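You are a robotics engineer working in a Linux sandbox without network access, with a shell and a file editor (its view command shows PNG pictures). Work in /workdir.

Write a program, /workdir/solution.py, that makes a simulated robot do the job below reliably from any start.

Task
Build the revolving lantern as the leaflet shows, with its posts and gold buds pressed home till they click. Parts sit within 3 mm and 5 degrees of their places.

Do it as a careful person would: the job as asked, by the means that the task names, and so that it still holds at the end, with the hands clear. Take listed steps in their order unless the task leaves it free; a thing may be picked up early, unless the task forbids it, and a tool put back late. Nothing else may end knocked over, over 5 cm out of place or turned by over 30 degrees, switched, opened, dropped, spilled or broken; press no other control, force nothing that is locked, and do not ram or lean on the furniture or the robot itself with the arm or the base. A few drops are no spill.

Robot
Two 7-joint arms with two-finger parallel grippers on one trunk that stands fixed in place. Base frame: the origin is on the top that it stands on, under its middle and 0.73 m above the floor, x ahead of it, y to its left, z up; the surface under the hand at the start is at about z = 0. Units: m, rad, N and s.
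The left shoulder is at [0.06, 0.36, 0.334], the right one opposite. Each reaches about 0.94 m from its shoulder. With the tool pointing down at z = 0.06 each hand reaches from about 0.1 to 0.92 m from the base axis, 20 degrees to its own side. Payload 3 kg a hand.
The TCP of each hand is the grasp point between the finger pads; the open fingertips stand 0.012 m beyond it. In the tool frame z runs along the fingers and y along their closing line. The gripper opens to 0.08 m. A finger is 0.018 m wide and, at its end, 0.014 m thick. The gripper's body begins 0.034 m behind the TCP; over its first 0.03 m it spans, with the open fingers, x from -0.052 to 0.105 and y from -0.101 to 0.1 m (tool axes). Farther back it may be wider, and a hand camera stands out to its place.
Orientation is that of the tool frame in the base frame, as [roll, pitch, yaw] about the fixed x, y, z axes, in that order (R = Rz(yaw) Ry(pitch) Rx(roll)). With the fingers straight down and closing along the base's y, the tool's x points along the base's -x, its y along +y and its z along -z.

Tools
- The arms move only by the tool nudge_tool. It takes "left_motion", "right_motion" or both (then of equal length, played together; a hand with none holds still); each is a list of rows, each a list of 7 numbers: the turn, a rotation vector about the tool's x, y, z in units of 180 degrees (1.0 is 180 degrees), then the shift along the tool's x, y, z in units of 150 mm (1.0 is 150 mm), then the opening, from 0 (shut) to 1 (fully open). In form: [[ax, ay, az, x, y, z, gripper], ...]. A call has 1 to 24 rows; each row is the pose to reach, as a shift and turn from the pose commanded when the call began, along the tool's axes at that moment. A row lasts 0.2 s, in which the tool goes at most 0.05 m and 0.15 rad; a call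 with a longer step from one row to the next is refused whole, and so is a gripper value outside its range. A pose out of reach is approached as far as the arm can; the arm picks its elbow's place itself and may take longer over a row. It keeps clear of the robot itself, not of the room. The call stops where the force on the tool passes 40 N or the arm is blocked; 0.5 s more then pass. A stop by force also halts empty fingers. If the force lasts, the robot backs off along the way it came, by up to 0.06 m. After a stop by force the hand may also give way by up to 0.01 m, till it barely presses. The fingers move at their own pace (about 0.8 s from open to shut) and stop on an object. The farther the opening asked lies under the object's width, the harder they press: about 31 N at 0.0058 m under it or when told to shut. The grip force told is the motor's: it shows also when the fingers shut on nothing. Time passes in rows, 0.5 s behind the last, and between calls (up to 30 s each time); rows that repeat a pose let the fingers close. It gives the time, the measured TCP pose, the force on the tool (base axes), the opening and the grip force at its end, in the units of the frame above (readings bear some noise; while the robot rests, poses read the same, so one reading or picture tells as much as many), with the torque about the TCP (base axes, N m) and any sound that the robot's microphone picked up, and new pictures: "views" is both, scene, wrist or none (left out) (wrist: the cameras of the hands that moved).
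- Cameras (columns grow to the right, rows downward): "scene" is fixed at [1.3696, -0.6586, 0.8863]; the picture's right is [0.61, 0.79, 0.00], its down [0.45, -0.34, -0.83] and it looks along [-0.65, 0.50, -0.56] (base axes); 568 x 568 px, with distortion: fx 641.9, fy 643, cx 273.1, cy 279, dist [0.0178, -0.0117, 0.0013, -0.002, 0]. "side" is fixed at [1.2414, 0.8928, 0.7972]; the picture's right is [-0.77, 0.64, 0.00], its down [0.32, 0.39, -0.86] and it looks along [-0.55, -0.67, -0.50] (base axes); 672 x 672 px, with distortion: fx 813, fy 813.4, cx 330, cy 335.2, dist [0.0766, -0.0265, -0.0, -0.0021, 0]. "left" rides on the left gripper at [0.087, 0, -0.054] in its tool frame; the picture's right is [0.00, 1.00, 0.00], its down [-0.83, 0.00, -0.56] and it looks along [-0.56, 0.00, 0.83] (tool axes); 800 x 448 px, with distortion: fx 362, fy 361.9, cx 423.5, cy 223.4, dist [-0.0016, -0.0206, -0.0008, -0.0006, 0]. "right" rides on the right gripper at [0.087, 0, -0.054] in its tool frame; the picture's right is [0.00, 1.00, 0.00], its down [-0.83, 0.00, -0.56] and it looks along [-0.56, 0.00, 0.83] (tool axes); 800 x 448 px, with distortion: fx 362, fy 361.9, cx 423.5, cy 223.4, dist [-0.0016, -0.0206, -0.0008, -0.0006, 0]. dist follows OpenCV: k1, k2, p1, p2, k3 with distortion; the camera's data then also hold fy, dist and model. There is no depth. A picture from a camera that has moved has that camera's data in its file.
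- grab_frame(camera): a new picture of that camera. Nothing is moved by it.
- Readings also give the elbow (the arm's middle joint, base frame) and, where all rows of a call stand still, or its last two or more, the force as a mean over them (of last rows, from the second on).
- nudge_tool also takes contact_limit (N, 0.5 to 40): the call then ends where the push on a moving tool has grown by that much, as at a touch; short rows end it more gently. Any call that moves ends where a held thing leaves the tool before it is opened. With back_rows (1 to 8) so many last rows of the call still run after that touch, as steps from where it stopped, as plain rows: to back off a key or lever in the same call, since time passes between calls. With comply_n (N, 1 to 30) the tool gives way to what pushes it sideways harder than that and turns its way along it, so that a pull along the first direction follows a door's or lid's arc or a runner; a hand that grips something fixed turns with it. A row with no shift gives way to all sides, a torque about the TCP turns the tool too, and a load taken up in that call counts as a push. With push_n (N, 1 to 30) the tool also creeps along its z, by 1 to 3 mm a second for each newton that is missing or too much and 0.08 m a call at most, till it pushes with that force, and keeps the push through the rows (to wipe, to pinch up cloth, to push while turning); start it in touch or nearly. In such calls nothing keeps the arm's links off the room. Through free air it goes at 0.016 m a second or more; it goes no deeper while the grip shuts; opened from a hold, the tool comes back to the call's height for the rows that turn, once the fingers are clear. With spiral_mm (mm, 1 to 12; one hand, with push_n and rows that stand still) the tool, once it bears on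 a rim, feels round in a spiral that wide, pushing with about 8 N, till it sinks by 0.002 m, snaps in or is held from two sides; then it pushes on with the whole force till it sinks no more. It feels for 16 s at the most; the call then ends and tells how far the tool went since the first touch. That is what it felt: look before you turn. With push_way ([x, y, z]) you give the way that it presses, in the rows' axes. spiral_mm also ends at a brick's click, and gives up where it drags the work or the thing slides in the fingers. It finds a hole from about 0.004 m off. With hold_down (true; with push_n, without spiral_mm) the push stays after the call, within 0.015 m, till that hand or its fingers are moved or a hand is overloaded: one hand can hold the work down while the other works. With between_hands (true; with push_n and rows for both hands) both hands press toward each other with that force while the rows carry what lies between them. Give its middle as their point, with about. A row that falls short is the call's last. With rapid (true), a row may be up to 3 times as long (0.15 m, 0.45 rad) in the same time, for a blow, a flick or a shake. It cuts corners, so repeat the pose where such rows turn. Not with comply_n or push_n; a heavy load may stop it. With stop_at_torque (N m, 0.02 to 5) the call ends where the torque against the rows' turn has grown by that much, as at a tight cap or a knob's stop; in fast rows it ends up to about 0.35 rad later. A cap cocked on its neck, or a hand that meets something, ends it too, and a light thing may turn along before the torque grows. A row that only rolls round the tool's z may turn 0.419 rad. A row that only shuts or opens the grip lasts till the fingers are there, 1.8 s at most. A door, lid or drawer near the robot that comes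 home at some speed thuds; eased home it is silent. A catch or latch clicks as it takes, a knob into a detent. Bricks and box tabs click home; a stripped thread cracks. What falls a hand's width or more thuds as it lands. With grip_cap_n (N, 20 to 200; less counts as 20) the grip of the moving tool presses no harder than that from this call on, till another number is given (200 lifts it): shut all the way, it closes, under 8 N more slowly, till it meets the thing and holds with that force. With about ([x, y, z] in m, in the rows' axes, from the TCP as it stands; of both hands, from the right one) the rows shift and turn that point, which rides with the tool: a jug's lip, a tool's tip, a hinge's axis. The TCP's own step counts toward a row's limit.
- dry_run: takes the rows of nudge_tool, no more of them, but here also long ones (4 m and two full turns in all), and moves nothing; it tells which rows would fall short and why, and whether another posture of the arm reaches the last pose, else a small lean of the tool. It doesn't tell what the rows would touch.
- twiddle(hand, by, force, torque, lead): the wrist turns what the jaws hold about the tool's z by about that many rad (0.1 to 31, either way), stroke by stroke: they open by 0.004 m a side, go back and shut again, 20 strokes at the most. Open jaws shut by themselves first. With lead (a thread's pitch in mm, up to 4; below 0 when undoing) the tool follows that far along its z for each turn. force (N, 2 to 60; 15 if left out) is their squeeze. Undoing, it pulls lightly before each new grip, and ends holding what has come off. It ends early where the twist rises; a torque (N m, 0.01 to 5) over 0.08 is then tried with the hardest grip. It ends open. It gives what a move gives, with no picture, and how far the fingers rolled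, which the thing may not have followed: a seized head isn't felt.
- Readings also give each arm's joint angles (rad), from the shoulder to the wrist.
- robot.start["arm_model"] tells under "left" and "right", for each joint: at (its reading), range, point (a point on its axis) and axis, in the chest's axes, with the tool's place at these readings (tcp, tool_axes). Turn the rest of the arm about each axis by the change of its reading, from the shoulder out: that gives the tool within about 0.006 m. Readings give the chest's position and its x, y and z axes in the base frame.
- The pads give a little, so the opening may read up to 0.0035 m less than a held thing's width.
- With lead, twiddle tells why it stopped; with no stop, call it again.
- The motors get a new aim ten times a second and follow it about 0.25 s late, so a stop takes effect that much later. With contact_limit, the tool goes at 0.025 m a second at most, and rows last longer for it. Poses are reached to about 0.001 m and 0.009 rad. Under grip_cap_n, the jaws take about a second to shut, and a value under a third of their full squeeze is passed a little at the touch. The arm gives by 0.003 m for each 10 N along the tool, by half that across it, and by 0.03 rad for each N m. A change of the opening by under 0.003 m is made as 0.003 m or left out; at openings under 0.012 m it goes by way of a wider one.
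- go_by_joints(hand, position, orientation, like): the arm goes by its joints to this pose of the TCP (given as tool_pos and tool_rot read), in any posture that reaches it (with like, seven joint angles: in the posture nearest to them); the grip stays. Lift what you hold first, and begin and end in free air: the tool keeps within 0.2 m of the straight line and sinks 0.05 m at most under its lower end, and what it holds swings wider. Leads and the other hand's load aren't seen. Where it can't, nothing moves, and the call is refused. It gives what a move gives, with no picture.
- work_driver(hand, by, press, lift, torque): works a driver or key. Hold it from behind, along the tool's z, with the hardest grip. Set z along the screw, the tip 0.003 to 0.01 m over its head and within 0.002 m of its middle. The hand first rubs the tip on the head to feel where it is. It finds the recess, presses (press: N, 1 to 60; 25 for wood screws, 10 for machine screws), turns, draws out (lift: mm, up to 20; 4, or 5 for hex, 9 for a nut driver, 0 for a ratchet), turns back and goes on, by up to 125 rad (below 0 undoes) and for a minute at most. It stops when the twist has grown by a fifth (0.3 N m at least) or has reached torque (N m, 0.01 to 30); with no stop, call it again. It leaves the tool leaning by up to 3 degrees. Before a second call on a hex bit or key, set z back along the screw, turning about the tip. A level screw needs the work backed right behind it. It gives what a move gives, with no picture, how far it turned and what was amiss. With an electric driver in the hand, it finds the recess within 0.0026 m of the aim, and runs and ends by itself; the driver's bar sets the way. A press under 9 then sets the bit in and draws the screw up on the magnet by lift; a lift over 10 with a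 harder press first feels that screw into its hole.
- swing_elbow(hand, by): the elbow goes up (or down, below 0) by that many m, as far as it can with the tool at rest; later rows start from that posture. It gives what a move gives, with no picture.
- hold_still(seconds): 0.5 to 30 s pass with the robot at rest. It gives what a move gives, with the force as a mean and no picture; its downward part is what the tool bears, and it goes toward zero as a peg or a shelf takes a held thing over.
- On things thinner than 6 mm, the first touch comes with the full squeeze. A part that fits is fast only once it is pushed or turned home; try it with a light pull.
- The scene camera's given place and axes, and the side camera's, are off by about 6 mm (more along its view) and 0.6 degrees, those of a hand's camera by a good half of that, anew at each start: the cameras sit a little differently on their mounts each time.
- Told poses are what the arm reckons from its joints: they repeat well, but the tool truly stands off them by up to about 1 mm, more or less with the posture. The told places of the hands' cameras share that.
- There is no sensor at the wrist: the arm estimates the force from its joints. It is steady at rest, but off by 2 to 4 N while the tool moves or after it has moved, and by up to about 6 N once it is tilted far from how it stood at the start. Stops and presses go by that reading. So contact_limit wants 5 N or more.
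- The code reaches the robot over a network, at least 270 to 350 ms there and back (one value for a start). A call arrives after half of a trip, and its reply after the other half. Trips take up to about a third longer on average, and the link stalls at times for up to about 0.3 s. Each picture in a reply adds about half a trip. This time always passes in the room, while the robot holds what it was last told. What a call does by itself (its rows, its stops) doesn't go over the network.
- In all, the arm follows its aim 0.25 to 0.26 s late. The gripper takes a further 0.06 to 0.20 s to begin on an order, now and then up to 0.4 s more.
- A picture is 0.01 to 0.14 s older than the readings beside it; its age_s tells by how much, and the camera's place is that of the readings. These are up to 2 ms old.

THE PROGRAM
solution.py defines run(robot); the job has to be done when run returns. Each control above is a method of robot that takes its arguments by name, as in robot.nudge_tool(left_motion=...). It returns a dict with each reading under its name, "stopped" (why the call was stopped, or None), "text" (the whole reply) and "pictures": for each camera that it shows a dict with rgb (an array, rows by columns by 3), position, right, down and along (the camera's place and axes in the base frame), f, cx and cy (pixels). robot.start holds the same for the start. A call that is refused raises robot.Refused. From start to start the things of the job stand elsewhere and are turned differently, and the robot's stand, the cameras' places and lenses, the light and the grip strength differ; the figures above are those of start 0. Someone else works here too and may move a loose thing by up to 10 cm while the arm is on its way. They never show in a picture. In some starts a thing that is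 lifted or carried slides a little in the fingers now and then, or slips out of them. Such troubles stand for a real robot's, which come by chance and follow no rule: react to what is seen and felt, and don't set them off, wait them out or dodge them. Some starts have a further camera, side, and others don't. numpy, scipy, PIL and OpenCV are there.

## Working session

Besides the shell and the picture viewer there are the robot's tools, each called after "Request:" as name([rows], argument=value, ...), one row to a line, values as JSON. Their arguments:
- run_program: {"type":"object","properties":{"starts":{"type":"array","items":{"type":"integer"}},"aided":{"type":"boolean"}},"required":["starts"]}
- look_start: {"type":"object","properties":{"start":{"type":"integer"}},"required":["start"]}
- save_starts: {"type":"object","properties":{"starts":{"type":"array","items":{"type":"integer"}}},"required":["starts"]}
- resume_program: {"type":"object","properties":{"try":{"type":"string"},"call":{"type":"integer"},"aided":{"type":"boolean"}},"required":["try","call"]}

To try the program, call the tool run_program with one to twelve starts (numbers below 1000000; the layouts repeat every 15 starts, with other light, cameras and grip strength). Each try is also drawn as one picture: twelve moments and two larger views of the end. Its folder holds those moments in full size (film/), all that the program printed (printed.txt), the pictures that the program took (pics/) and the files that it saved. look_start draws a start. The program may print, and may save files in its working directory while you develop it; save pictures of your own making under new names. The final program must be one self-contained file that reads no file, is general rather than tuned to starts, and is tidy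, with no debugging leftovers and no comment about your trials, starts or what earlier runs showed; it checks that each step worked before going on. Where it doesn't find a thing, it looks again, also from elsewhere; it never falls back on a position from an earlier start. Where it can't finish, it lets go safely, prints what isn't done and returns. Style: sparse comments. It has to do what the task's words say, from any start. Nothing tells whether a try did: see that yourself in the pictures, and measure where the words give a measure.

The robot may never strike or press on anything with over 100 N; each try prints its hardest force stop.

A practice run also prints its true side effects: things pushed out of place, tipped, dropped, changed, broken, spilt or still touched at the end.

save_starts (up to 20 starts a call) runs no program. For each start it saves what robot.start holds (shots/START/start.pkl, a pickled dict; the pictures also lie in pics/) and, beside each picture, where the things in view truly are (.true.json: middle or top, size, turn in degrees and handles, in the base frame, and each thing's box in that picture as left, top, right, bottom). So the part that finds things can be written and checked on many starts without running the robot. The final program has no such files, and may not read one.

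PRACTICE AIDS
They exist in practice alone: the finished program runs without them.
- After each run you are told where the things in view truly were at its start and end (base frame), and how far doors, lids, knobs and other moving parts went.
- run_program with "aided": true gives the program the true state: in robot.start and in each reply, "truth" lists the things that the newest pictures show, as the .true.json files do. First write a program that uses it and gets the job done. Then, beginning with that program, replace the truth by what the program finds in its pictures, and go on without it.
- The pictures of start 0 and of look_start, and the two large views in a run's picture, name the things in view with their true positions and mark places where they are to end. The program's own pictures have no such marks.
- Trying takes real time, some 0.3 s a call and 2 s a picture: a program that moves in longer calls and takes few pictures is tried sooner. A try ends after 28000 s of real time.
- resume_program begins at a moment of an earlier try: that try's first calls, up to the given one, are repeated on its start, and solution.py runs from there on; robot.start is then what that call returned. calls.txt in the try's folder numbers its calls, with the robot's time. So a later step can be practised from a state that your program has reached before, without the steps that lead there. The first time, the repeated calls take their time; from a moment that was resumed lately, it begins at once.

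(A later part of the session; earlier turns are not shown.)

```bash
cd /workdir && cat dev/src/i_job.py
```

```text
# ---------------------------------------------------------------- the job

ATTEMPTS = 8
DIRECT = True
PECKS = np.array([(0, 0), (0, 0), (1, 0), (-1, 0), (0, 1), (0, -1), (1.4, 1.4), (-1.4, -1.4), (1.4, -1.4), (-1.4, 1.4)])
SEARCH_ORDER = [FRAMES, DRUMS, POSTS, YELLOWS, PINKS, LAMPS, BUDS]


def gaze(point, height, yaw, pitch, roll=0):
    """The tool pose at a height from which its camera faces a point; angles in degrees."""
    tool = hand_pose(Z * height, yaw * DEG, pitch * DEG, roll * DEG)
    eye, sight = carry(tool, (0.087, 0, -0.054)), tool[:3, :3] @ (-0.5, 0, 0.866)
    return shifted(tool, point - eye - sight * (point[2] - eye[2]) / sight[2])


class Job:
    def __init__(self, robot):
        self.link, self.scene = Link(robot), Scene()
        self.arms = [Arm(self.link, side) for side in ('left', 'right')]
        self.origin = None  # the tool's pose where its load was taken
        self.clue = None    # where a part went missing

    # -------- moving and looking

    def other(self, arm):
        return self.arms[arm is self.arms[0]]

    def room(self, arm):
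        return Room(self.scene, self.scene.things() + [self.other(arm).body])

    def park(self, arm):
        arm.travel(self.room(arm), hand_pose((0.42, arm.sign * 0.56, 0.38)))

    def go(self, arm, target):
        """Travels to a pose, with the other arm out of the way."""
        other = self.other(arm)
        reach = min(other.sign * (at(other.aim) - carry(target, -d * Z))[1] for d in (0, 0.25))
        if reach < 0.24:
            self.park(other)
        arm.travel(self.room(arm), target)

    def watch(self, arm, target):
        """Places the other hand where it sees the lantern while this one works at the target."""
        other = self.other(arm)
        post = gaze(at(self.scene.base) + Z * 0.11, 0.29, -other.sign * 118, -20)
        beyond = max(other.sign * (carry(T, -d * Z) - at(post))[1] for d in (0, 0.25) for T in (target, arm.aim))
        post = shifted(post, Y * other.sign * max(beyond + 0.245, 0))
        if gap(at(post), at(other.aim)) > 0.04 or angle_between(post, other.aim) > 0.1:
            other.travel(self.room(other), post)

    def look(self, *arms):
        reply = self.link.call('nudge_tool', **{arm.side + '_motion': [arm.row()] for arm in arms}, views='wrist')
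        for arm in arms:
            arm.check_load()
        return [arm.view(reply['pictures'][arm.side], [self.other(arm).body]) for arm in arms]

    def tour(self, arm, poses):
        """Views from those of the poses that the arm gets to."""
        views = []
        arm.grip(0.08)
        for tool in poses:
            try:
                self.go(arm, tool)
            except Trouble:
                continue
            views += self.look(arm)
        return views

    def sweep(self, yaw, pitch, x, ys):
        return [view for arm in self.arms for view in self.tour(
            arm, [hand_pose((x, arm.sign * y + 0.02, 0.33), -arm.sign * yaw * DEG, pitch * DEG) for y in ys])]

    # -------- finding

    def survey(self):
        """Looks over the table, calibrates both cameras on the base, and finds everything."""
        views = self.sweep(0, 30, 0.51, (0.08, 0.28, 0.48))
        base = self.scene.find_base(views)
        if base is None:
            views += self.sweep(180, 12, 0.5, (0.08, 0.28, 0.48))
            base = self.scene.find_base(views)
        if base is None:
            raise Trouble('the base is not to be seen')
        bases = []
        for arm in self.arms[::-1]:
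            turns = [(0, 5, 0), (45, 10, 20), (90, 30, -10), (135, 10, -20), (180, 25, 0)]
            poses = [gaze(at(base), 0.26, -arm.sign * yaw, pitch, -arm.sign * roll) for yaw, pitch, roll in turns]
            poses += [hand_pose((0.45, arm.sign * y + 0.04, 0.31), -arm.sign * np.pi, 12 * DEG) for y in (0.24, 0.46)]
            views += self.tour(arm, poses)
            own = [view for view in views if view.camera is arm.camera]
            balance(arm.camera, own, base)
            place, share = calibrate(arm.camera, own, base, ())
            if share < 0.5:
                raise Trouble(f'the {arm.side} camera does not make out the base')
            bases.append(place)
        self.scene.find_furniture(views, bases[0])
        self.scene.gather(SEARCH_ORDER, views, self.scene.bounds())
        if any(self.scene.missing(kind) for kind in STEPS):
            self.search(SEARCH_ORDER)

    def search(self, kinds):
        """Looks for missing parts: round the place where one was last, then all over the table."""
        scene, clue, views = self.scene, self.clue, []
        self.clue = None
        if clue is not None:
            arm = self.arms[int(clue[1] < 0)]
            spot = np.r_[clue[:2], 0.03]
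            views = self.tour(arm, [gaze(spot, 0.31, -arm.sign * yaw, 15) for yaw in (-60, 0, 60, 120, 180)])
            low, high = scene.bounds()
            scene.gather(kinds, views, (np.maximum(low, clue[:2] - 0.2), np.minimum(high, clue[:2] + 0.2)))
        for yaw, pitch, x in ((0, 30, 0.56), (180, 20, 0.48), (90, 25, 0.42)):
            if any(scene.missing(kind) for kind in kinds):
                views += self.sweep(yaw, pitch, x, (0.06, 0.2, 0.34, 0.48))
                scene.gather(kinds, views, scene.bounds())

    def lose(self, part, why):
        self.clue = part.middle
        if part in self.scene.loose:
            self.scene.loose.remove(part)
        raise Trouble(f'the {part.kind.name} {why}')

    def track_part(self, part, views):
        others = self.scene.things(part)
        move, share = refit([part], views, others, part.kind.nearby)
        newest = outlines([part.moved(move)], views[-1:], others)
        newest_share = support(newest)
        if sum(line.length.sum() for line in newest) > 120:
            share = min(share, newest_share)
        if share < 0.7 * part.kind.least:
            self.lose(part, 'is not where it was')
        part.pose = self.scene.settled(part.kind, move @ part.pose)

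    def track_load(self, arm, views):
        """Measures how the load sits in the fingers; gives its pose in the views."""
        tool = views[0].tool
        held = arm.load.moved(tool)
        move, share = refit([held], views, self.scene.things(), (1, 0.4, 1.5, 0.4, 0.8, 1), tool)
        if share > 0.15:
            arm.load.pose = inv(tool) @ move @ held.pose
        return tool @ arm.load.pose

    def track_lantern(self, views, others, seat):
        """Measures where the lantern stands, and makes the views agree with it round the seat."""
        scene = self.scene
        others = others + scene.fixed + scene.loose
        move, share = refit(scene.lantern, views, others, (2, 2, 0.3, 0.02, 0.02, 1), scene.base)
        if share < 0.25:
            raise Trouble('the lantern is not where it was')
        scene.move_lantern(move)
        firm = [thing for thing in scene.lantern if thing.shape in (BASE, POST)]
        for view in views:
            register(view, firm, others + scene.lantern[len(firm):], scene.base @ seat)

    # -------- handling

    def take(self, plan):
        """Looks at the part twice, grips it, lifts it and sees how it sits in the fingers."""
        arm, part, grip, scene = plan.arm, plan.part, plan.grip, self.scene
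        room = self.room(arm)
        arm.grip(grip.opening)
        asides = (shifted(plan.pick @ pose((0, y, -0.09)), Z * z) for z in np.arange(0, 0.4, 0.03) for y in (0.07, -0.07))
        aside = next((tool for tool in asides if room.passage(arm, tool) > 0.022), plan.pick @ HOVER)
        views, pick = [], plan.pick
        for outlook in (inv(pick) @ aside, HOVER):
            self.go(arm, pick @ outlook)
            views += self.look(arm)
            self.track_part(part, views)
            pick = part.kind.matched(part.pose, pick @ inv(grip.pose)) @ grip.pose
        if Room(scene, scene.things(part)).hand(pick, grip.opening).min() < 0.0005:
            raise Trouble(f'there is no room round the {part.kind.name}')
        arm.slide(pick @ pose(-0.035 * Z))
        arm.slide(pick, step=0.005, limit=8)
        if np.linalg.norm(at(arm.tool) - at(pick)) > 0.003:
            arm.slide(pick @ HOVER)
            raise Trouble(f'the fingers met something at the {part.kind.name}')
        off = at(inv(arm.tool) @ pick) * (1, 0, 1)
        arm.grip(0)
        if not max(grip.width - 0.009, 0.0015) < arm.read('opening') < grip.width + 0.004:
            arm.grip(grip.opening)
            arm.slide(pick @ HOVER)
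            self.lose(part, 'was not caught')
        scene.loose.remove(part)
        arm.load, self.origin = Part(part.kind, pose(off) @ inv(grip.pose)), pick
        arm.slide(shifted(pick, Z * 0.06), step=0.008)
        self.track_load(arm, self.look(arm))

    def let_go(self, arm, opening):
        """Opens the fingers and draws them back; gives the part as it was left."""
        part = Part(arm.load.kind, arm.tool @ arm.load.pose)
        arm.load = None
        self.scene.loose.append(part)
        arm.grip(opening)
        arm.slide(arm.aim @ HOVER)
        return part

    def set_down(self, arm, tool, opening):
        arm.slide(shifted(tool, -Z * 0.008), step=0.003, limit=6)
        part = self.let_go(arm, opening)
        part.pose = self.scene.settled(part.kind, part.pose)

    def shift(self, plan):
        """Moves a part to another resting place."""
        arm, tool = plan.arm, plan.place
        self.take(plan)
        self.go(arm, shifted(tool, Z * 0.03))
        if tilt_of(plan.goal) < DEG:
            seen = self.track_load(arm, self.look(arm))
            true = plan.part.kind.matched(plan.goal, seen) @ inv(seen) @ arm.aim
            if self.room(arm).hand(true, plan.grip.opening).min() > 0.001:
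                tool = true
                arm.slide(shifted(tool, Z * 0.025))
        self.set_down(arm, tool, plan.grip.opening)

    def line_up(self, arm, seat):
        """Brings the load over its seat, by both cameras; gives the aim at which it would be seated."""
        kind = arm.load.kind
        for _ in range(5):
            views = self.look(arm, self.other(arm))
            self.track_lantern(views, [arm.held], seat)
            seen = self.track_load(arm, views)
            goal = kind.matched(self.scene.base @ seat, seen)
            off = at(goal) + Z * kind.lead - at(seen)
            if np.linalg.norm(off * (1, 1, 0.3)) < 0.0006 and angle_between(goal, seen) < DEG:
                return shifted(arm.aim, at(goal) - at(seen))
            tool = goal @ inv(seen) @ arm.aim
            arm.descend(shifted(tool, Z * kind.lead))
        return tool

    def enter(self, arm, tool):
        """Lowers the load till it touches; tells whether it has found its way in."""
        kind = arm.load.kind
        arm.slide(shifted(tool, Z * (0.002 if kind.clicks else -0.005)), step=0.003, limit=7)
        return at(arm.tool)[2] - at(tool)[2] < kind.entered

    def press_home(self, arm, tool):
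        """Presses till it clicks. The arm gives away from its shoulder, so the aim leans toward that."""
        way = -Z - 0.2 * unit((at(tool) - arm.model.points[0]) * (1, 1, 0))
        for depth in (0.009, 0.016):
            if not self.link.clicked:
                arm.slide(shifted(tool, way * depth), step=0.003, limit=36, rest=2)
                arm.slide(shifted(tool, Z * (at(arm.tool) - at(tool))[2]), step=0.005)
        return self.link.clicked

    def insert(self, plan, seat):
        """Takes a part, puts it in its seat and checks that it sits there."""
        arm, kind, scene = plan.arm, plan.part.kind, self.scene
        self.take(plan)
        self.watch(arm, plan.place)
        self.go(arm, shifted(plan.place, Z * (kind.lead + 0.012)))
        self.link.clicked = False
        for peck in PECKS:
            tool = shifted(self.line_up(arm, seat), scene.base[:3, :2] @ peck * 0.0013)
            if peck.any():
                arm.descend(shifted(tool, Z * kind.lead))
            if self.enter(arm, tool) and (not kind.clicks or self.press_home(arm, tool)):
                break
            arm.slide(shifted(tool, Z * (kind.lead + 0.01)), step=0.008)
        else:
            raise Trouble(f'the {kind.name} does not go in')
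        part = self.let_go(arm, plan.grip.opening)
        if not kind.clicks:
            self.check_seated(arm, part, seat)
        scene.loose.remove(part)
        scene.lantern.append(Thing(kind.shape, kind.matched(scene.base @ seat, part.pose)))

    def check_seated(self, arm, part, seat):
        kind, scene = part.kind, self.scene
        views = self.look(arm, self.other(arm))
        self.track_lantern(views, [], seat)
        move, share = refit([part], views, scene.things(part), (0.7, 0.7, 1.5, 1, 1, 1))
        part.pose = move @ part.pose
        goal = Thing(kind.shape, kind.matched(scene.base @ seat, part.pose))
        if share < 0.5 * kind.least:
            self.lose(part, 'is not in its place')
        if np.linalg.norm(part.middle - goal.middle) > 0.003 or angle_between(goal.pose, part.pose) > 5 * DEG:
            raise Trouble(f'the {kind.name} does not sit right')

    def free_hands(self):
        """After a trouble: puts back what is held, or notes where it was lost."""
        for arm in self.arms:
            try:
                if arm.load:
                    arm.check_load()
                    self.go(arm, shifted(self.origin, Z * 0.05))
                    self.set_down(arm, self.origin, arm.read('opening') + 0.016)
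            except Trouble as trouble:
                print(f'Could not put it back: {trouble}.')
            if arm.load and arm.read('opening') < 0.0015:
                self.clue, arm.load = arm.held.middle, None

    # -------- planning

    def planner(self, part, grips, goals, things):
        return Planner(Room(self.scene, things), self.arms, part.kind, grips, goals)

    def onward(self, part, seats, things):
        """Gives a function that plans a part's next move among things: into a seat if it stands, else upright."""
        kind, scene = part.kind, self.scene
        spots = scene.stations(things) + [upright(spot) for spot in scene.free_spots(part, kind.footing)[:3]]
        inserter = self.planner(part, kind.grips, [scene.base @ seat for seat in seats], things)
        stander = self.planner(part, kind.side_grips, spots, things)
        return lambda there, margin=0.0015: (inserter if there.stands else stander).plan(there, margin)

    def plan_shift(self, part, later):
        """A way to stand a part up, or to bring it to a spot from which there is a way on, now or later."""
        kind, things = part.kind, self.scene.things(part)
        if part.stands:
            grips, stances, radius, ways = kind.grips, [pose()], kind.footing, [later]
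        else:
            now = self.onward(part, [], things)
            plan = now(part)
            if plan:
                return plan
            stances = resting(kind.shape, 0, [tilt_of(part.pose) / DEG], COMPASS)
            grips, radius, ways = [*kind.side_grips, *rough_grips(part)], kind.shape.radius, [later, now]
        mover = self.planner(part, grips, [], things)
        for spot in self.scene.free_spots(part, radius) if mover.picks(part) else ():
            places = [shifted(stance, spot) for stance in stances]
            mover.aim_at([place for place in places if any(way(Part(kind, place), 0.004) for way in ways)])
            plan = mover.plan(part)
            if plan:
                return plan

    def persist(self, kind, step):
        """Repeats a step for a kind of part till it reports that it is done."""
        for _ in range(ATTEMPTS):
            try:
                if self.clue is not None or not self.scene.parts(kind):
                    self.search([kind])
                if step():
                    return
            except Trouble as trouble:
                print(f'Trying again: {trouble}.')
                self.free_hands()
        raise Trouble(f'the {kind.name} could not be placed')

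    def install(self, kind, seat):
        """Puts a part into the seat, or moves one toward that; tells whether the seat is filled."""
        scene, parts = self.scene, self.scene.parts(kind)
        grips = [*kind.grips, *kind.side_grips] if DIRECT else kind.grips
        plan = cheapest(self.planner(p, grips, [scene.base @ seat], scene.things(p)).plan(p) for p in parts)
        if plan:
            self.insert(plan, seat)
            return True
        ways = [(part, self.onward(part, [seat], scene.things(part))) for part in parts]
        plan = cheapest(way(part) for part, way in ways if not part.stands)
        plan = plan or next(filter(None, itertools.starmap(self.plan_shift, ways)), None)
        if not plan:
            raise Trouble(f'no {kind.name} is within reach')
        self.shift(plan)

    def make_reachable(self, kind):
        """Moves one part that would be hard to take once the steps before its own are done; tells if there is none."""
        scene, earlier = self.scene, STEPS[:STEPS.index(kind)]
        built = [Thing(k.shape, scene.base @ seat) for k in earlier for seat in k.seats]
        for part in scene.parts(kind):
            later = self.onward(part, kind.seats, scene.things(part, *(p for p in scene.loose if p.kind in earlier)) + built)
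            plan = not later(part, 0.004) and self.plan_shift(part, later)
            if plan:
                self.shift(plan)
                return False
        return True

    def build(self):
        self.survey()
        for kind in (LAMPS, BUDS):
            self.persist(kind, lambda: self.make_reachable(kind))
        for kind in STEPS:
            for seat in kind.seats:
                self.persist(kind, lambda: self.install(kind, seat))

    def withdraw(self):
        self.free_hands()
        for arm in self.arms:
            try:
                self.park(arm)
            except Trouble as trouble:
                print(f'Could not withdraw: {trouble}.')


def run(robot):
    job = Job(robot)
    try:
        job.build()
        print('The lantern is built.')
    except Trouble as trouble:
        left = [(len(k.seats) - sum(t.shape is k.shape for t in job.scene.lantern), k.name) for k in STEPS]
        print(f'Stopped: {trouble}. Not placed:', ', '.join(f'{n} x {name}' for n, name in left if n))
    job.withdraw()
```

```bash
cd /workdir && cat dev/dbg.py dev/ed.py dev/t17.py dev/lk.py dev/t15.py dev/t18.py dev/t14.py
```

```text
# ---- debug hooks
import time as _t, pickle as _pk
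_LOG = open('log.txt', 'w')
_S = {'clock': 0, 'n': 0, 'truth': {}, 'views': 0}
np.set_printoptions(precision=1, suppress=True, linewidth=200)
def log(*a):
    print('%4d %6.1f %5.1f' % (_S['n'], _S['clock'], _t.process_time()), *a, file=_LOG, flush=True)
_call = Link.call
def _c(self, control, **k):
    try:
        r = _call(self, control, **k)
    except Trouble as t:
        log('   REFUSED', t); raise
    _S['clock'] = r.get('clock', 0); _S['n'] += 1
    if 'truth' in r and r['truth'] and r.get('pictures'): _S['truth'] = r['truth']
    side = k.get('hand') or ('left' if 'left_motion' in k else 'right')
    heard = re.findall('heard:[^\n]*', r['text'])
    if r['stopped'] or heard or 'contact_limit' in k:
        log('     ', control, side, 'lim', k.get('contact_limit'), 'pos', np.array(r[side + '_tool_pos']) * 1e3, 'F', np.array(r[side + '_wrist_force']), 'open', r[side + '_opening'], (r['stopped'] or '')[:60], heard)
    return r
Link.call = _c
_H = {'post': .088, 'lamp': .056, 'drum': .0525, 'screen': .07, 'frame': .017, 'bud': .015, 'base': None}
def terr(name, P):
    key = next(k for k in _H if k in name)
    c = carry(P, Z * _H[key]) if _H[key] else at(P)
    T = [t for t in _S['truth'] if key in t['name']]
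    if not T: return ''
    t = min(T, key=lambda t: np.linalg.norm(np.array(t['centre']) - c))
    return 'ERR %s tilt %.1f/%.1f' % ((c - t['centre']) * 1e3, tilt_of(P) / DEG, t.get('tilt', 0))
def _wrap(cls, name, before=None, after=None):
    f = getattr(cls, name)
    def g(self, *a, **k):
        if before: log(name, before(self, *a, **k))
        try:
            r = f(self, *a, **k)
        except Trouble as t:
            log('  !', name, t); raise
        if after: log(' ', name, '->', after(self, r, *a, **k))
        return r
    setattr(cls, name, g)
def _show(p): return '%s %s cost %.1f pick(%s y%.0f l%.0f) place(%s y%.0f l%.0f)' % (p.part.kind.name, p.arm.side, p.cost, at(p.pick) * 1e3, wrap(np.arctan2(-p.pick[0, 1], p.pick[1, 1])) / DEG, 180 - tilt_of(p.pick) / DEG, at(p.place) * 1e3, wrap(np.arctan2(-p.place[0, 1], p.place[1, 1])) / DEG, 180 - tilt_of(p.place) / DEG)
_refit = refit
def refit(group, views, others, spread, pivot=None):
    r = _refit(group, views, others, spread, pivot)
    _S['fit'] = 'share %.2f moved %s %.1fdeg' % (r[1], (carry(r[0], group[0].middle) - group[0].middle) * 1e3, np.linalg.norm(rotvec(r[0])) / DEG)
    return r
_wrap(Job, 'survey', lambda s: '', lambda s, r: [(p.kind.name, np.round(p.middle * 1e3).astype(int).tolist(), round(tilt_of(p.pose) / DEG)) for p in s.scene.loose])
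_wrap(Job, 'search', lambda s, k: [x.name for x in k], lambda s, r, k: [s.scene.missing(x) for x in k])
_wrap(Job, 'insert', lambda s, p, *a: _show(p), lambda s, r, p, *a: _S['fit'])
_wrap(Job, 'shift', lambda s, p: _show(p))
_wrap(Job, 'park', lambda s, a: a.side)
_wrap(Job, 'track_part', None, lambda s, r, p, v: _S['fit'] + ' ' + terr(p.kind.name, p.pose))
_wrap(Job, 'track_load', None, lambda s, r, a, v: _S['fit'] + ' ' + terr(a.load.kind.name, r) + ' foot %s' % (at(inv(s.scene.base) @ r) * 1e3))
_wrap(Job, 'track_lantern', None, lambda s, r, *a: _S['fit'] + ' ' + terr('base', s.scene.base) + ' yaw %.2f' % (yaw_of(s.scene.base) / DEG))
_wrap(Job, 'free_hands', lambda s: '')
_wrap(Arm, 'route')
_wrap(Job, 'check_seated', None, lambda s, r, a, p, seat: _S['fit'] + ' off %s ' % (at(inv(s.scene.base @ seat) @ p.pose) * 1e3) + terr(p.kind.name, p.pose))
_look = Job.look
def _l(self, *arms):
    v = _look(self, *arms)
    _S['views'] += 1
    sc = self.scene
    shapes = [TRAY, LEAFLET, COUNTER, POST_RACK, SCREEN_RACK, BASE] + [k.shape for k in STEPS]
    d = dict(views=[(w.camera, w.rgb, w.tool, a.read('opening'), a.side, self.other(a).tool, self.other(a).read('opening')) for w, a in zip(v, arms)],
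             table=sc.table, truth=_S['truth'], joints={a.side: a.joints for a in self.arms},
             loads={a.side: (shapes.index(a.load.shape), a.load.pose) for a in self.arms if a.load},
             **{k: [(shapes.index(t.shape), t.pose) for t in getattr(sc, k)] for k in ('fixed', 'lantern', 'loose')})
    d['views'] = [((c.mount, c.focus, c.centre, c.dist, c.size, c.tray), cv2.imencode('.png', im)[1], *r) for c, im, *r in d['views']]
    _pk.dump(d, open('look%04d.pkl' % _S['n'], 'wb'))
    return v
Job.look = _l
def sub(p,*pairs):
    p='/workdir/dev/'+p
    s=open(p).read()
    for a,b in zip(pairs[::2],pairs[1::2]):
        assert a in s,(p,a)
        s=s.replace(a,b)
    open(p,'w').write(s)
# offline planner test
from t15 import *
class FL:
    def __init__(s,st): s.start=st
def job_of(n):
    sc,V,by,st=scene_of(n); st=pickle.load(open('/workdir/shots/%d/start.pkl'%n,'rb'))
    j=Job(FL(st)); j.scene=sc; return j
def show(p): return 'None' if not p else '%s %.1f pick(%s y%.0f l%.0f) place(y%.0f l%.0f z%.0f)'%(p.arm.side[0],p.cost,np.round(at(p.pick)*1e3)[:2].astype(int),wrap(np.arctan2(-p.pick[0,1],p.pick[1,1]))/DEG,180-tilt_of(p.pick)/DEG,wrap(np.arctan2(-p.place[0,1],p.place[1,1]))/DEG,180-tilt_of(p.place)/DEG,at(p.place)[2]*1e3)
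if __name__=='__main__':
  for n in map(int,sys.argv[1:]):
    j=job_of(n); sc=j.scene; t0=time.time(); print('== layout',n)
    def shift(plan):
        print('  shift',plan.part.kind.name,show(plan),np.round(at(plan.goal)*1e3)); plan.part.pose=sc.settled(plan.part.kind,plan.goal)
    def insert(plan,seat):
        if plan.part.kind in (BUDS,LAMPS,DRUMS,FRAMES) or n==1: print('  ins',plan.part.kind.name,show(plan))
        sc.loose.remove(plan.part); sc.lantern.append(Thing(plan.part.shape,sc.base@seat))
    j.shift,j.insert=shift,insert; j.survey=lambda:None; j.free_hands=lambda:sys.exit('no')
    try: j.build()
    except (Trouble,SystemExit) as t: print('FAIL',t)
    print('  t %.1f'%(time.time()-t0))
from off import *
SH=[TRAY, LEAFLET, COUNTER, POST_RACK, SCREEN_RACK, BASE] + [k.shape for k in STEPS]
def body(tool,opening):
    return Thing(Shape([brick(PLAIN, *b) for b in np.r_[HAND_BOXES, finger_boxes(opening)]], spacing=0.015, skin=0.02), tool)
def look(run,n):
    d=pickle.load(open('/workdir/runs/%s/look%04d.pkl'%(run,n),'rb'))
    V=[]
    for c,im,tool,op,side,ot,oo in d['views']:
        cam=Camera.__new__(Camera); cam.mount,cam.focus,cam.centre,cam.dist,cam.size,cam.tray=c
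        v=View.__new__(View); v.camera,v.tool,v.blockers,v.rgb,v.fingers,v.side=cam,tool,[body(ot,oo)],cv2.imdecode(im,1),finger_boxes(op),side
        V.append(v)
    sc=Scene(); sc.table=d['table']
    sc.fixed=[Thing(SH[k],p) for k,p in d['fixed']]; sc.lantern=[Thing(SH[k],p) for k,p in d['lantern']]
    sc.loose=[Part(STEPS[k-6],p) for k,p in d['loose']]; sc.tray=sc.fixed[0] if sc.fixed else None
    held=None
    for s,(k,p) in d['loads'].items():
        for v in V:
            if v.side==s: held=Part(STEPS[k-6],v.tool@p)
    return sc,V,held,d['truth']
def looks(run): return sorted(int(f[-8:-4]) for f in glob.glob('/workdir/runs/%s/look*.pkl'%run))
def tbase(truth):
    P=[t for t in truth if 'base' in t['name']]
    return upright(np.array(P[0]['centre'])+Z*.01,wrap(P[0]['yaw']*DEG,np.pi/2)) if P else None
def save(ims,f='/tmp/o.png',cols=2):
    h=max(i.shape[0] for i in ims); w=max(i.shape[1] for i in ims)
    ims=[np.pad(i,((0,h-i.shape[0]),(0,w-i.shape[1]),(0,0))) for i in ims]
    while len(ims)%cols: ims.append(ims[0]*0)
    cv2.imwrite(f,np.vstack([np.hstack(ims[k:k+cols]) for k in range(0,len(ims),cols)]))
class FakeLink:
    def __init__(s,st): s.readings=dict(st)
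def job_at(run,n):
    """A Job in the state of a saved look."""
    d=pickle.load(open('/workdir/runs/%s/look%04d.pkl'%(run,n),'rb'))
    st=pickle.load(open('/workdir/shots/%d/start.pkl'%(int(run.split('start')[1])%15),'rb'))
    class R: start=st
    j=Job(R); sc,V,held,tr=look(run,n); j.scene=sc; j.link.readings=dict(st)
    for a in j.arms:
        set_arm(j,a,d['joints'][a.side])
    for w in d['views']: j.link.readings[w[4]+'_opening']=w[3]
    for s,(k,p) in d['loads'].items(): j.arms[s=='right'].load=Part(STEPS[k-6],p)
    return j
def set_arm(j,a,q):
    T=a.model.forward(q)[0][0]; r=j.link.readings
    r[a.side+'_joint angles']=q; r[a.side+'_tool_pos']=at(T); r[a.side+'_tool_rot']=roll_pitch_yaw(T); a.aim=T
from off import *
def scene_of(n,skip=()):
    cal,loose,fixed,base,table=pickle.load(open('/tmp/scene%d.pkl'%n,'rb'))
    st,cams,V,by=survey(n)
    for s,(m,t) in cal.items(): cams[s].mount,cams[s].tray=m,t
    sc=Scene(); sc.table=table; sc.lantern=[Thing(BASE,base)]
    sc.fixed=[Thing([TRAY,LEAFLET,COUNTER,POST_RACK,SCREEN_RACK][k],p) for k,p in fixed]; sc.tray=sc.fixed[0]
    sc.loose=[Part(STEPS[k],p) for k,p in loose if STEPS[k] not in skip]
    return sc,V,by,st
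if __name__=='__main__':
  kind={'lamp':LAMPS,'bud':BUDS}[sys.argv[1]]
  for n in map(int,sys.argv[2:]):
    sc,V,by,st=scene_of(n,(LAMPS,BUDS)); T=true_things(n,by)
    marks=[kind.shape.solids[k] for k in kind.marks]
    print(n,'true',[np.round(t.middle*1e3) for t in T if t.shape is kind.shape])
    for poses in Chart(V,sc.things(sc.tray),*sc.bounds(),sc.table).peaks(marks,kind.stances,len(kind.seats)+6):
        thing,share=identify([Thing(kind.shape,p) for p in poses[:kind.tries]],V,sc.things(),kind.spread)
        t=min(T,key=lambda t:gap(thing.middle,t.middle))
        print('   ',np.round(Thing(kind.shape,poses[0]).middle*1e3),np.round(thing.middle*1e3),'tilt %.0f bottom %.1f share %.2f'%(tilt_of(thing.pose)/DEG,thing.bottom*1e3,share),t.name,round(gap(thing.middle,t.middle)*1e3))
from t17 import *
def why(P,part):
    for g in P.grips:
        a=P.choices(g,part.pose,50); b=[c for goal in P.goals for c in P.choices(g,goal,110)]
        s='grip lean %.0f cost %.1f picks %d places %d'%(180-tilt_of(g.pose)/DEG,g.cost,len(a),len(b))
        for arm in P.arms:
            for ch in (a,b):
                o=arm.model.postures([t for _,t in ch],arm.joints) if ch else []
                s+=' | %s ik %d clear %s %.1f'%(arm.side[0],len(o),np.round(max([P.room.arm(arm.model,q) for _,_,q in o],default=-1)*1e3),P.reach(arm,ch)[0])
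        print(s)
def built(n,upto):
    j=job_of(n); sc=j.scene; done=STEPS[:STEPS.index(upto)]
    sc.lantern+=[Thing(k.shape,sc.base@s) for k in done for s in k.seats]; sc.loose=[p for p in sc.loose if p.kind not in done]
    return j,sc
if __name__=='__main__':
    j,sc=built(14,PINKS)
    for p in sc.parts(PINKS):
        for s in PINKS.seats: print(p.middle*1e3,at(s)); why(j.inserter(p,[s]),p)
    for n in (9,10,11):
        j,sc=built(n,BUDS)
        for p in sc.loose: print(n,p.middle*1e3,p.pose[:3,2],[show(j.inserter(p,[s]).plan(p))[:5] for s in BUDS.seats],show(j.planner(p,BUDS.side_grips,sc.stations()).plan(p)))
    j=job_of(3); sc=j.scene; p=sc.parts(LAMPS)[0]
    why(j.planner(p,LAMPS.side_grips,sc.stations()),p)
    sp=sc.free_spots(p,LAMP.radius); print(sp)
    for t in resting(LAMP,0,[95],(0,90,180)):
        q=Part(LAMPS,shifted(t,sp[0])); print(q.middle,q.pose[:3,2]); why(j.planner(p,LAMPS.side_grips,[q.pose]),q)
from off import *
E={}; out={}; err=[]
for n in map(int,sys.argv[1:]):
    st,cams,V,by=survey(n); T=true_things(n,by); t0=time.time(); sc=Scene()
    B=sc.find_base([v for v in V if v.tag=='survey']); P=[]; s='%d'%n
    for side,c in cams.items():
        vs=[v for v in V if v.side==side]
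        ring=carry(B,[[x,y,-.028] for x in np.linspace(-.12,.12,25) for y in np.linspace(-.12,.12,25) if max(abs(x),abs(y))>.105])
        c.tray=c.tray*np.median(np.concatenate([v.sample(v.project(ring)[None])[0,v.shows(ring)] for v in vs]),0)
        p,sup=calibrate(c,vs,B,()); P.append(p); err.append(np.r_[(at(p)-[.475,by,.04])*1e3,wrap(yaw_of(p),np.pi/2)/DEG,sup])
    out[n]={k:(c.mount,c.tray) for k,c in cams.items()}
    sc.find_furniture(V,P[0]); s+=' '.join(str(np.round((at(t.pose)-[0,by,0])*1e3)) for t in sc.fixed[1:])
    for k in (FRAMES,DRUMS,POSTS,YELLOWS,PINKS,LAMPS,BUDS):
        f=sc.find(k,V,len(k.seats),sc.bounds()); sc.loose+=f
        if k.rack: sc.fixed+=[Thing(k.rack,upright(at(p.pose),yaw_of(p.pose))) for p in f]
        s+=' |'+('MISSING' if len(f)<len(k.seats) else '')
        for u in f:
            t=min((t for t in T if t.shape is k.shape),key=lambda t:gap(u.middle,t.middle)); s+=' %.1f'%(np.linalg.norm(u.middle-t.middle)*1e3); E.setdefault(k.name,[]).append(np.r_[(u.middle-t.middle)*1e3,rotvec(u.pose)/DEG])
    print(s,'t',round(time.time()-t0,1))
    pickle.dump((out[n],[(STEPS.index(p.kind),p.pose) for p in sc.loose],[([TRAY,LEAFLET,COUNTER,POST_RACK,SCREEN_RACK].index(t.shape),t.pose) for t in sc.fixed],sc.base,sc.table),open('/tmp/scene%d.pkl'%n,'wb'))
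print(np.mean(err,0),np.std(err,0))
for k in ('post','pink screen'): print(k,np.mean(E[k],0),np.std(E[k],0))
```

View /workdir/start0/pics/000_side.png

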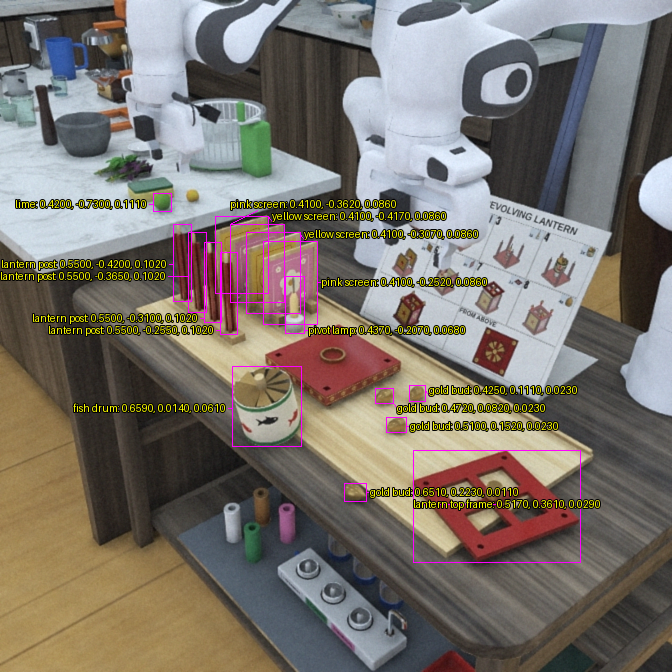

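```bash
cd /workdir && ls runs | tail -8; ls /tmp/scene*.pkl | wc -l; cat runs/016_start7/log.txt | cut -c1-200 | head -70
```

```text
014_start91
015_start0
015_start11
015_start7
016_start0
016_start10
016_start11
016_start7
15
   0    0.0   0.5 survey 
  64  111.9   3.0 park right
  86  156.5  22.4   survey -> [('top frame', [427, 317, 29], 0), ('drum', [407, 104, 64], 0), ('post', [550, -254, 104], 0), ('post', [550, -309, 104], 0), ('post', [550, -419, 103], 0), ('post', [550
  86  156.5  26.6 shift bud left cost 4.0 pick([595.2  50.7  26. ] y-170 l0) place([596.  255.4  26. ] y-159 l0)
  90  186.7  26.7   track_part -> share 0.76 moved [ 0.5  0.2 -0.1] 3.5deg ERR [-0.2 -0.1  0.1] tilt 90.0/90.0
  92  190.3  26.8   track_part -> share 0.80 moved [-0.3 -0.4 -0.7] 5.5deg ERR [-0.5 -0.5  0.1] tilt 90.0/90.0
  94  194.4  26.9       nudge_tool left lim 8 pos [595.3  50.4  25.6] F [ 1.8  0.2 -0.2] open 0.0386  []
  97  199.3  26.9   track_load -> share 0.48 moved [ 0.4 -0.3 -0.7] 0.1deg ERR [ 0.   0.  -0.4] tilt 90.0/90.0 foot [128.1 108.6  43. ]
 101  209.2  27.0       nudge_tool left lim 6 pos [596.1 255.2  26.1] F [ 1.6 -0.8  0.8] open 0.0308 stopped in row 13 (left hand): the force on the tool changed []
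 103  212.3  31.3 insert post right cost 3.7 pick([ 549.8 -254.5  162.7] y91 l0) place([406.6  23.  172.7] y90 l0)
 106  221.7  31.4   track_part -> share 0.60 moved [ 0.1  0.2 -0.6] 1.0deg ERR [-0.2  0.9  1.1] tilt 0.4/0.0
 108  225.3  31.6   track_part -> share 0.68 moved [-0.3 -0.4  0.9] 0.5deg ERR [-0.5  0.4  2. ] tilt 0.1/0.0
 110  229.3  31.6       nudge_tool right lim 8 pos [ 550.1 -254.5  163.7] F [1.  0.5 1.5] open 0.0362  []
 113  234.3  31.7   track_load -> share 0.74 moved [-0.3 -0.2  0.5] 0.5deg ERR [-0.7  0.2  1. ] tilt 0.3/0.0 foot [  74.5 -210.5   36.4]
 119  245.2  32.0   track_lantern -> share 0.87 moved [-0.4  0.3 -0.1] 0.0deg ERR [-0.7  0.4  9.6] tilt 0.0/0.0 yaw 0.07
 119  245.2  32.1   track_load -> share 0.66 moved [ 0.1 -0.1  0.1] 0.2deg ERR [-0.4 -0.1  1.8] tilt 0.3/0.0 foot [-67.6  67.2  22.2]
 121  248.3  32.3   track_lantern -> share 0.89 moved [0.1 0.1 0.1] 0.1deg ERR [-0.5  0.5  9.8] tilt 0.0/0.0 yaw -0.02
 121  248.3  32.3   track_load -> share 0.62 moved [-0. -0.  1.] 0.2deg ERR [-0.1  0.2  2. ] tilt 0.4/0.0 foot [-67.6  67.1  11.2]
 124  252.2  32.5   track_lantern -> share 0.88 moved [ 0. -0. -0.] 0.1deg ERR [-0.5  0.4  9.7] tilt 0.0/0.0 yaw 0.05
 124  252.2  32.6   track_load -> share 0.64 moved [-0.  -0.  -0.8] 0.4deg ERR [-0.1 -0.2  1.8] tilt 0.4/1.0 foot [-68.1  68.8   9. ]
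 127  256.2  32.8   track_lantern -> share 0.88 moved [-0.1 -0.1 -0.1] 0.0deg ERR [-0.6  0.3  9.7] tilt 0.0/0.0 yaw 0.04
 127  256.2  32.8   track_load -> share 0.67 moved [-0.  -0.2  0.2] 0.2deg ERR [-0.5 -0.2  1.7] tilt 0.5/1.0 foot [-68.4  68.1  10. ]
 128  259.2  32.8       nudge_tool right lim 7 pos [407.6  23.1 175.9] F [0.9 0.2 5.5] open 0.0159  []
 129  261.3  32.8       nudge_tool right lim 36 pos [407.3  23.4 174.7] F [-2.3 -2.2 24.9] open 0.0159  ['heard: snap']
 132  266.2  32.9   insert -> share 0.67 moved [-0.  -0.2  0.2] 0.2deg
 132  266.2  33.1 insert post right cost 3.8 pick([ 549.9 -309.6  162.5] y91 l0) place([542.3  23.4 172.7] y90 l0)
 135  271.0  33.2   track_part -> share 0.59 moved [-0.1  0.1 -0.5] 1.1deg ERR [-0.4  0.7  1. ] tilt 0.3/0.0
 137  274.6  33.4   track_part -> share 0.71 moved [-0.  -0.2  0.4] 0.4deg ERR [-0.4  0.6  1.4] tilt 0.1/0.0
 139  278.8  33.4       nudge_tool right lim 8 pos [ 550.1 -309.4  162.8] F [0.7 1.1 2.3] open 0.0359  []
 142  283.8  33.5   track_load -> share 0.76 moved [-0.3 -0.   0.4] 0.3deg ERR [-0.7  0.1  1.6] tilt 0.5/0.0 foot [  75.2 -265.8   35.9]
 146  292.7  33.9   track_lantern -> share 0.77 moved [ 0.5  0.  -0.1] 0.1deg ERR [-0.1  0.4  9.6] tilt 0.0/0.0 yaw 0.17
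 146  292.7  34.0   track_load -> share 0.67 moved [0.1 0.  0.2] 0.8deg ERR [-0.9  0.1  1.4] tilt 0.4/0.0 foot [67.9 67.2 21.8]
 148  295.9  34.3   track_lantern -> share 0.79 moved [-0.1 -0.   0.1] 0.0deg ERR [-0.2  0.3  9.7] tilt 0.0/0.0 yaw 0.15
 148  295.9  34.3   track_load -> share 0.64 moved [ 0.1 -0.2  0.1] 0.8deg ERR [-1.1  0.7  1.2] tilt 0.1/0.0 foot [68.3 68.4 10.5]
 149  299.4  34.3       nudge_tool right lim 7 pos [542.9  23.2 175.7] F [0.6 0.5 1.6] open 0.0159 stopped in row 8 (right hand): the force on the tool changed []
 150  301.6  34.3       nudge_tool right lim 36 pos [543.1  23.4 174.7] F [-3.  -1.3 21.1] open 0.0159  ['heard: snap']
 153  306.2  34.4   insert -> share 0.64 moved [ 0.1 -0.2  0.1] 0.8deg
 153  306.2  34.5 insert post right cost 2.6 pick([ 549.9 -364.6  162.2] y92 l0) place([ 543.  -112.6  172.7] y90 l0)
 156  312.2  34.6   track_part -> share 0.58 moved [ 0.1  0.3 -0.5] 1.1deg ERR [-0.1  0.9  0.6] tilt 0.5/0.0
 158  315.7  34.8   track_part -> share 0.68 moved [-0.3 -0.5  0.9] 0.7deg ERR [-0.4  0.4  1.5] tilt 0.1/0.0
 160  319.9  34.8       nudge_tool right lim 8 pos [ 549.8 -364.9  162.7] F [1.4 1.2 0.4] open 0.0359  []
 163  324.9  34.9   track_load -> share 0.73 moved [-0.3 -0.3  0.5] 0.5deg ERR [0.1 0.3 2. ] tilt 0.5/0.0 foot [  74.1 -320.6   36.4]
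 168  337.0  35.4   track_lantern -> share 0.74 moved [-0.  -0.4 -0.2] 0.2deg ERR [-0.2 -0.   9.5] tilt 0.0/0.0 yaw -0.07
 168  337.0  35.5   track_load -> share 0.66 moved [0.  0.  1.1] 0.1deg ERR [-0.8  0.8  2.7] tilt 0.6/0.0 foot [ 67.9 -68.   23.2]
 170  340.3  35.9   track_lantern -> share 0.73 moved [ 0.   0.1 -0. ] 0.1deg ERR [-0.2  0.   9.5] tilt 0.0/0.0 yaw -0.14
 170  340.3  36.0   track_load -> share 0.65 moved [-0.  -0.2 -0.8] 0.2deg ERR [-1.   0.8  1.9] tilt 0.3/1.0 foot [ 68.4 -67.5   9.5]
 173  344.5  36.4   track_lantern -> share 0.71 moved [ 0.1  0.4 -0.1] 0.1deg ERR [-0.1  0.4  9.4] tilt 0.0/0.0 yaw -0.00
 173  344.5  36.5   track_load -> share 0.66 moved [ 0.  -0.1  0. ] 0.3deg ERR [-0.9  0.8  1.2] tilt 0.3/0.0 foot [ 67.7 -68.6  10. ]
 176  348.7  36.9   track_lantern -> share 0.71 moved [-0.1 -0.1 -0. ] 0.1deg ERR [-0.2  0.3  9.4] tilt 0.1/0.0 yaw -0.09
 176  348.7  37.0   track_load -> share 0.66 moved [-0.1 -0.1 -0.1] 0.1deg ERR [-0.8  0.3  1.9] tilt 0.3/0.0 foot [ 68.8 -67.6   9.7]
 179  352.9  37.3   track_lantern -> share 0.71 moved [ 0.1 -0.  -0.2] 0.0deg ERR [-0.1  0.3  9.1] tilt 0.1/0.0 yaw -0.06
 179  352.9  37.4   track_load -> share 0.68 moved [ 0.  -0.1  0.3] 0.2deg ERR [-1.   0.8  1.4] tilt 0.1/0.0 foot [ 68.1 -68.7  10.4]
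 182  358.7  37.4       nudge_tool right lim 7 pos [ 543.5 -113.1  175.5] F [0.  0.8 2.2] open 0.0159 stopped in row 8 (right hand): the force on the tool changed []
 183  361.0  37.4       nudge_tool right lim 36 pos [ 542.9 -112.9  174.5] F [-2.7  0.1 23.9] open 0.0159  ['heard: snap']
 186  365.5  37.4   insert -> share 0.68 moved [ 0.  -0.1  0.3] 0.2deg
 186  365.5  37.5 insert post right cost 2.1 pick([ 549.6 -419.5  161.5] y94 l0) place([ 407.  -112.7  172.2] y90 l0)
 189  371.3  37.7   track_part -> share 0.60 moved [ 0.5  0.3 -0.5] 2.3deg ERR [-0.   1.2  0.1] tilt 0.6/0.0
 191  374.9  37.8   track_part -> share 0.74 moved [-0.3 -0.5  1.2] 1.6deg ERR [-0.3  0.6  1.3] tilt 0.2/0.0
 193  378.9  37.8       nudge_tool right lim 8 pos [ 549.8 -419.1  162.1] F [0.7 1.5 1.7] open 0.0359  []
 196  383.9  37.9   track_load -> share 0.77 moved [-0.3 -0.2  0.2] 0.4deg ERR [-0.2  0.1  1.3] tilt 0.3/0.0 foot [  74.4 -375.6   36.4]
 200  391.8  38.5   track_lantern -> share 0.72 moved [0.  0.2 0. ] 0.1deg ERR [-0.1  0.5  9.1] tilt 0.1/0.0 yaw 0.05
 200  391.8  38.6   track_load -> share 0.60 moved [-0.   0.4 -0.2] 0.1deg ERR [0.4 0.9 0.9] tilt 0.1/0.0 foot [-67.5 -67.7  21.7]
 202  395.1  39.0   track_lantern -> share 0.73 moved [-0.1 -0.4 -0.1] 0.0deg ERR [-0.1  0.1  9. ] tilt 0.1/0.0 yaw 0.10
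 202  395.1  39.1   track_load -> share 0.59 moved [ 0.   0.1 -0.1] 0.3deg ERR [0.1 0.4 1.3] tilt 0.3/0.0 foot [-67.9 -68.   10.3]
 203  398.7  39.1       nudge_tool right lim 7 pos [ 406.6 -112.6  175.8] F [-0.9  0.2  0.5] open 0.0159 stopped in row 8 (right hand): the force on the tool changed []
 204  401.0  39.1       nudge_tool right lim 36 pos [ 407.1 -112.3  174.5] F [-2.5 -0.7 26.2] open 0.0159  ['heard: snap']
 207  405.6  39.1   insert -> share 0.59 moved [ 0.   0.1 -0.1] 0.3deg
 207  405.6  39.5 insert lamp right cost 2.9 pick([614.5 -75.7 109. ] y165 l0) place([475.  -44.9 136. ] y90 l0)
 212  414.4  39.7   track_part -> share 0.41 moved [ 0.3 -0.7  0. ] 8.7deg ERR [-0.2 -0.4  0. ] tilt 0.0/0.0
 212  414.4  39.7 park left
```

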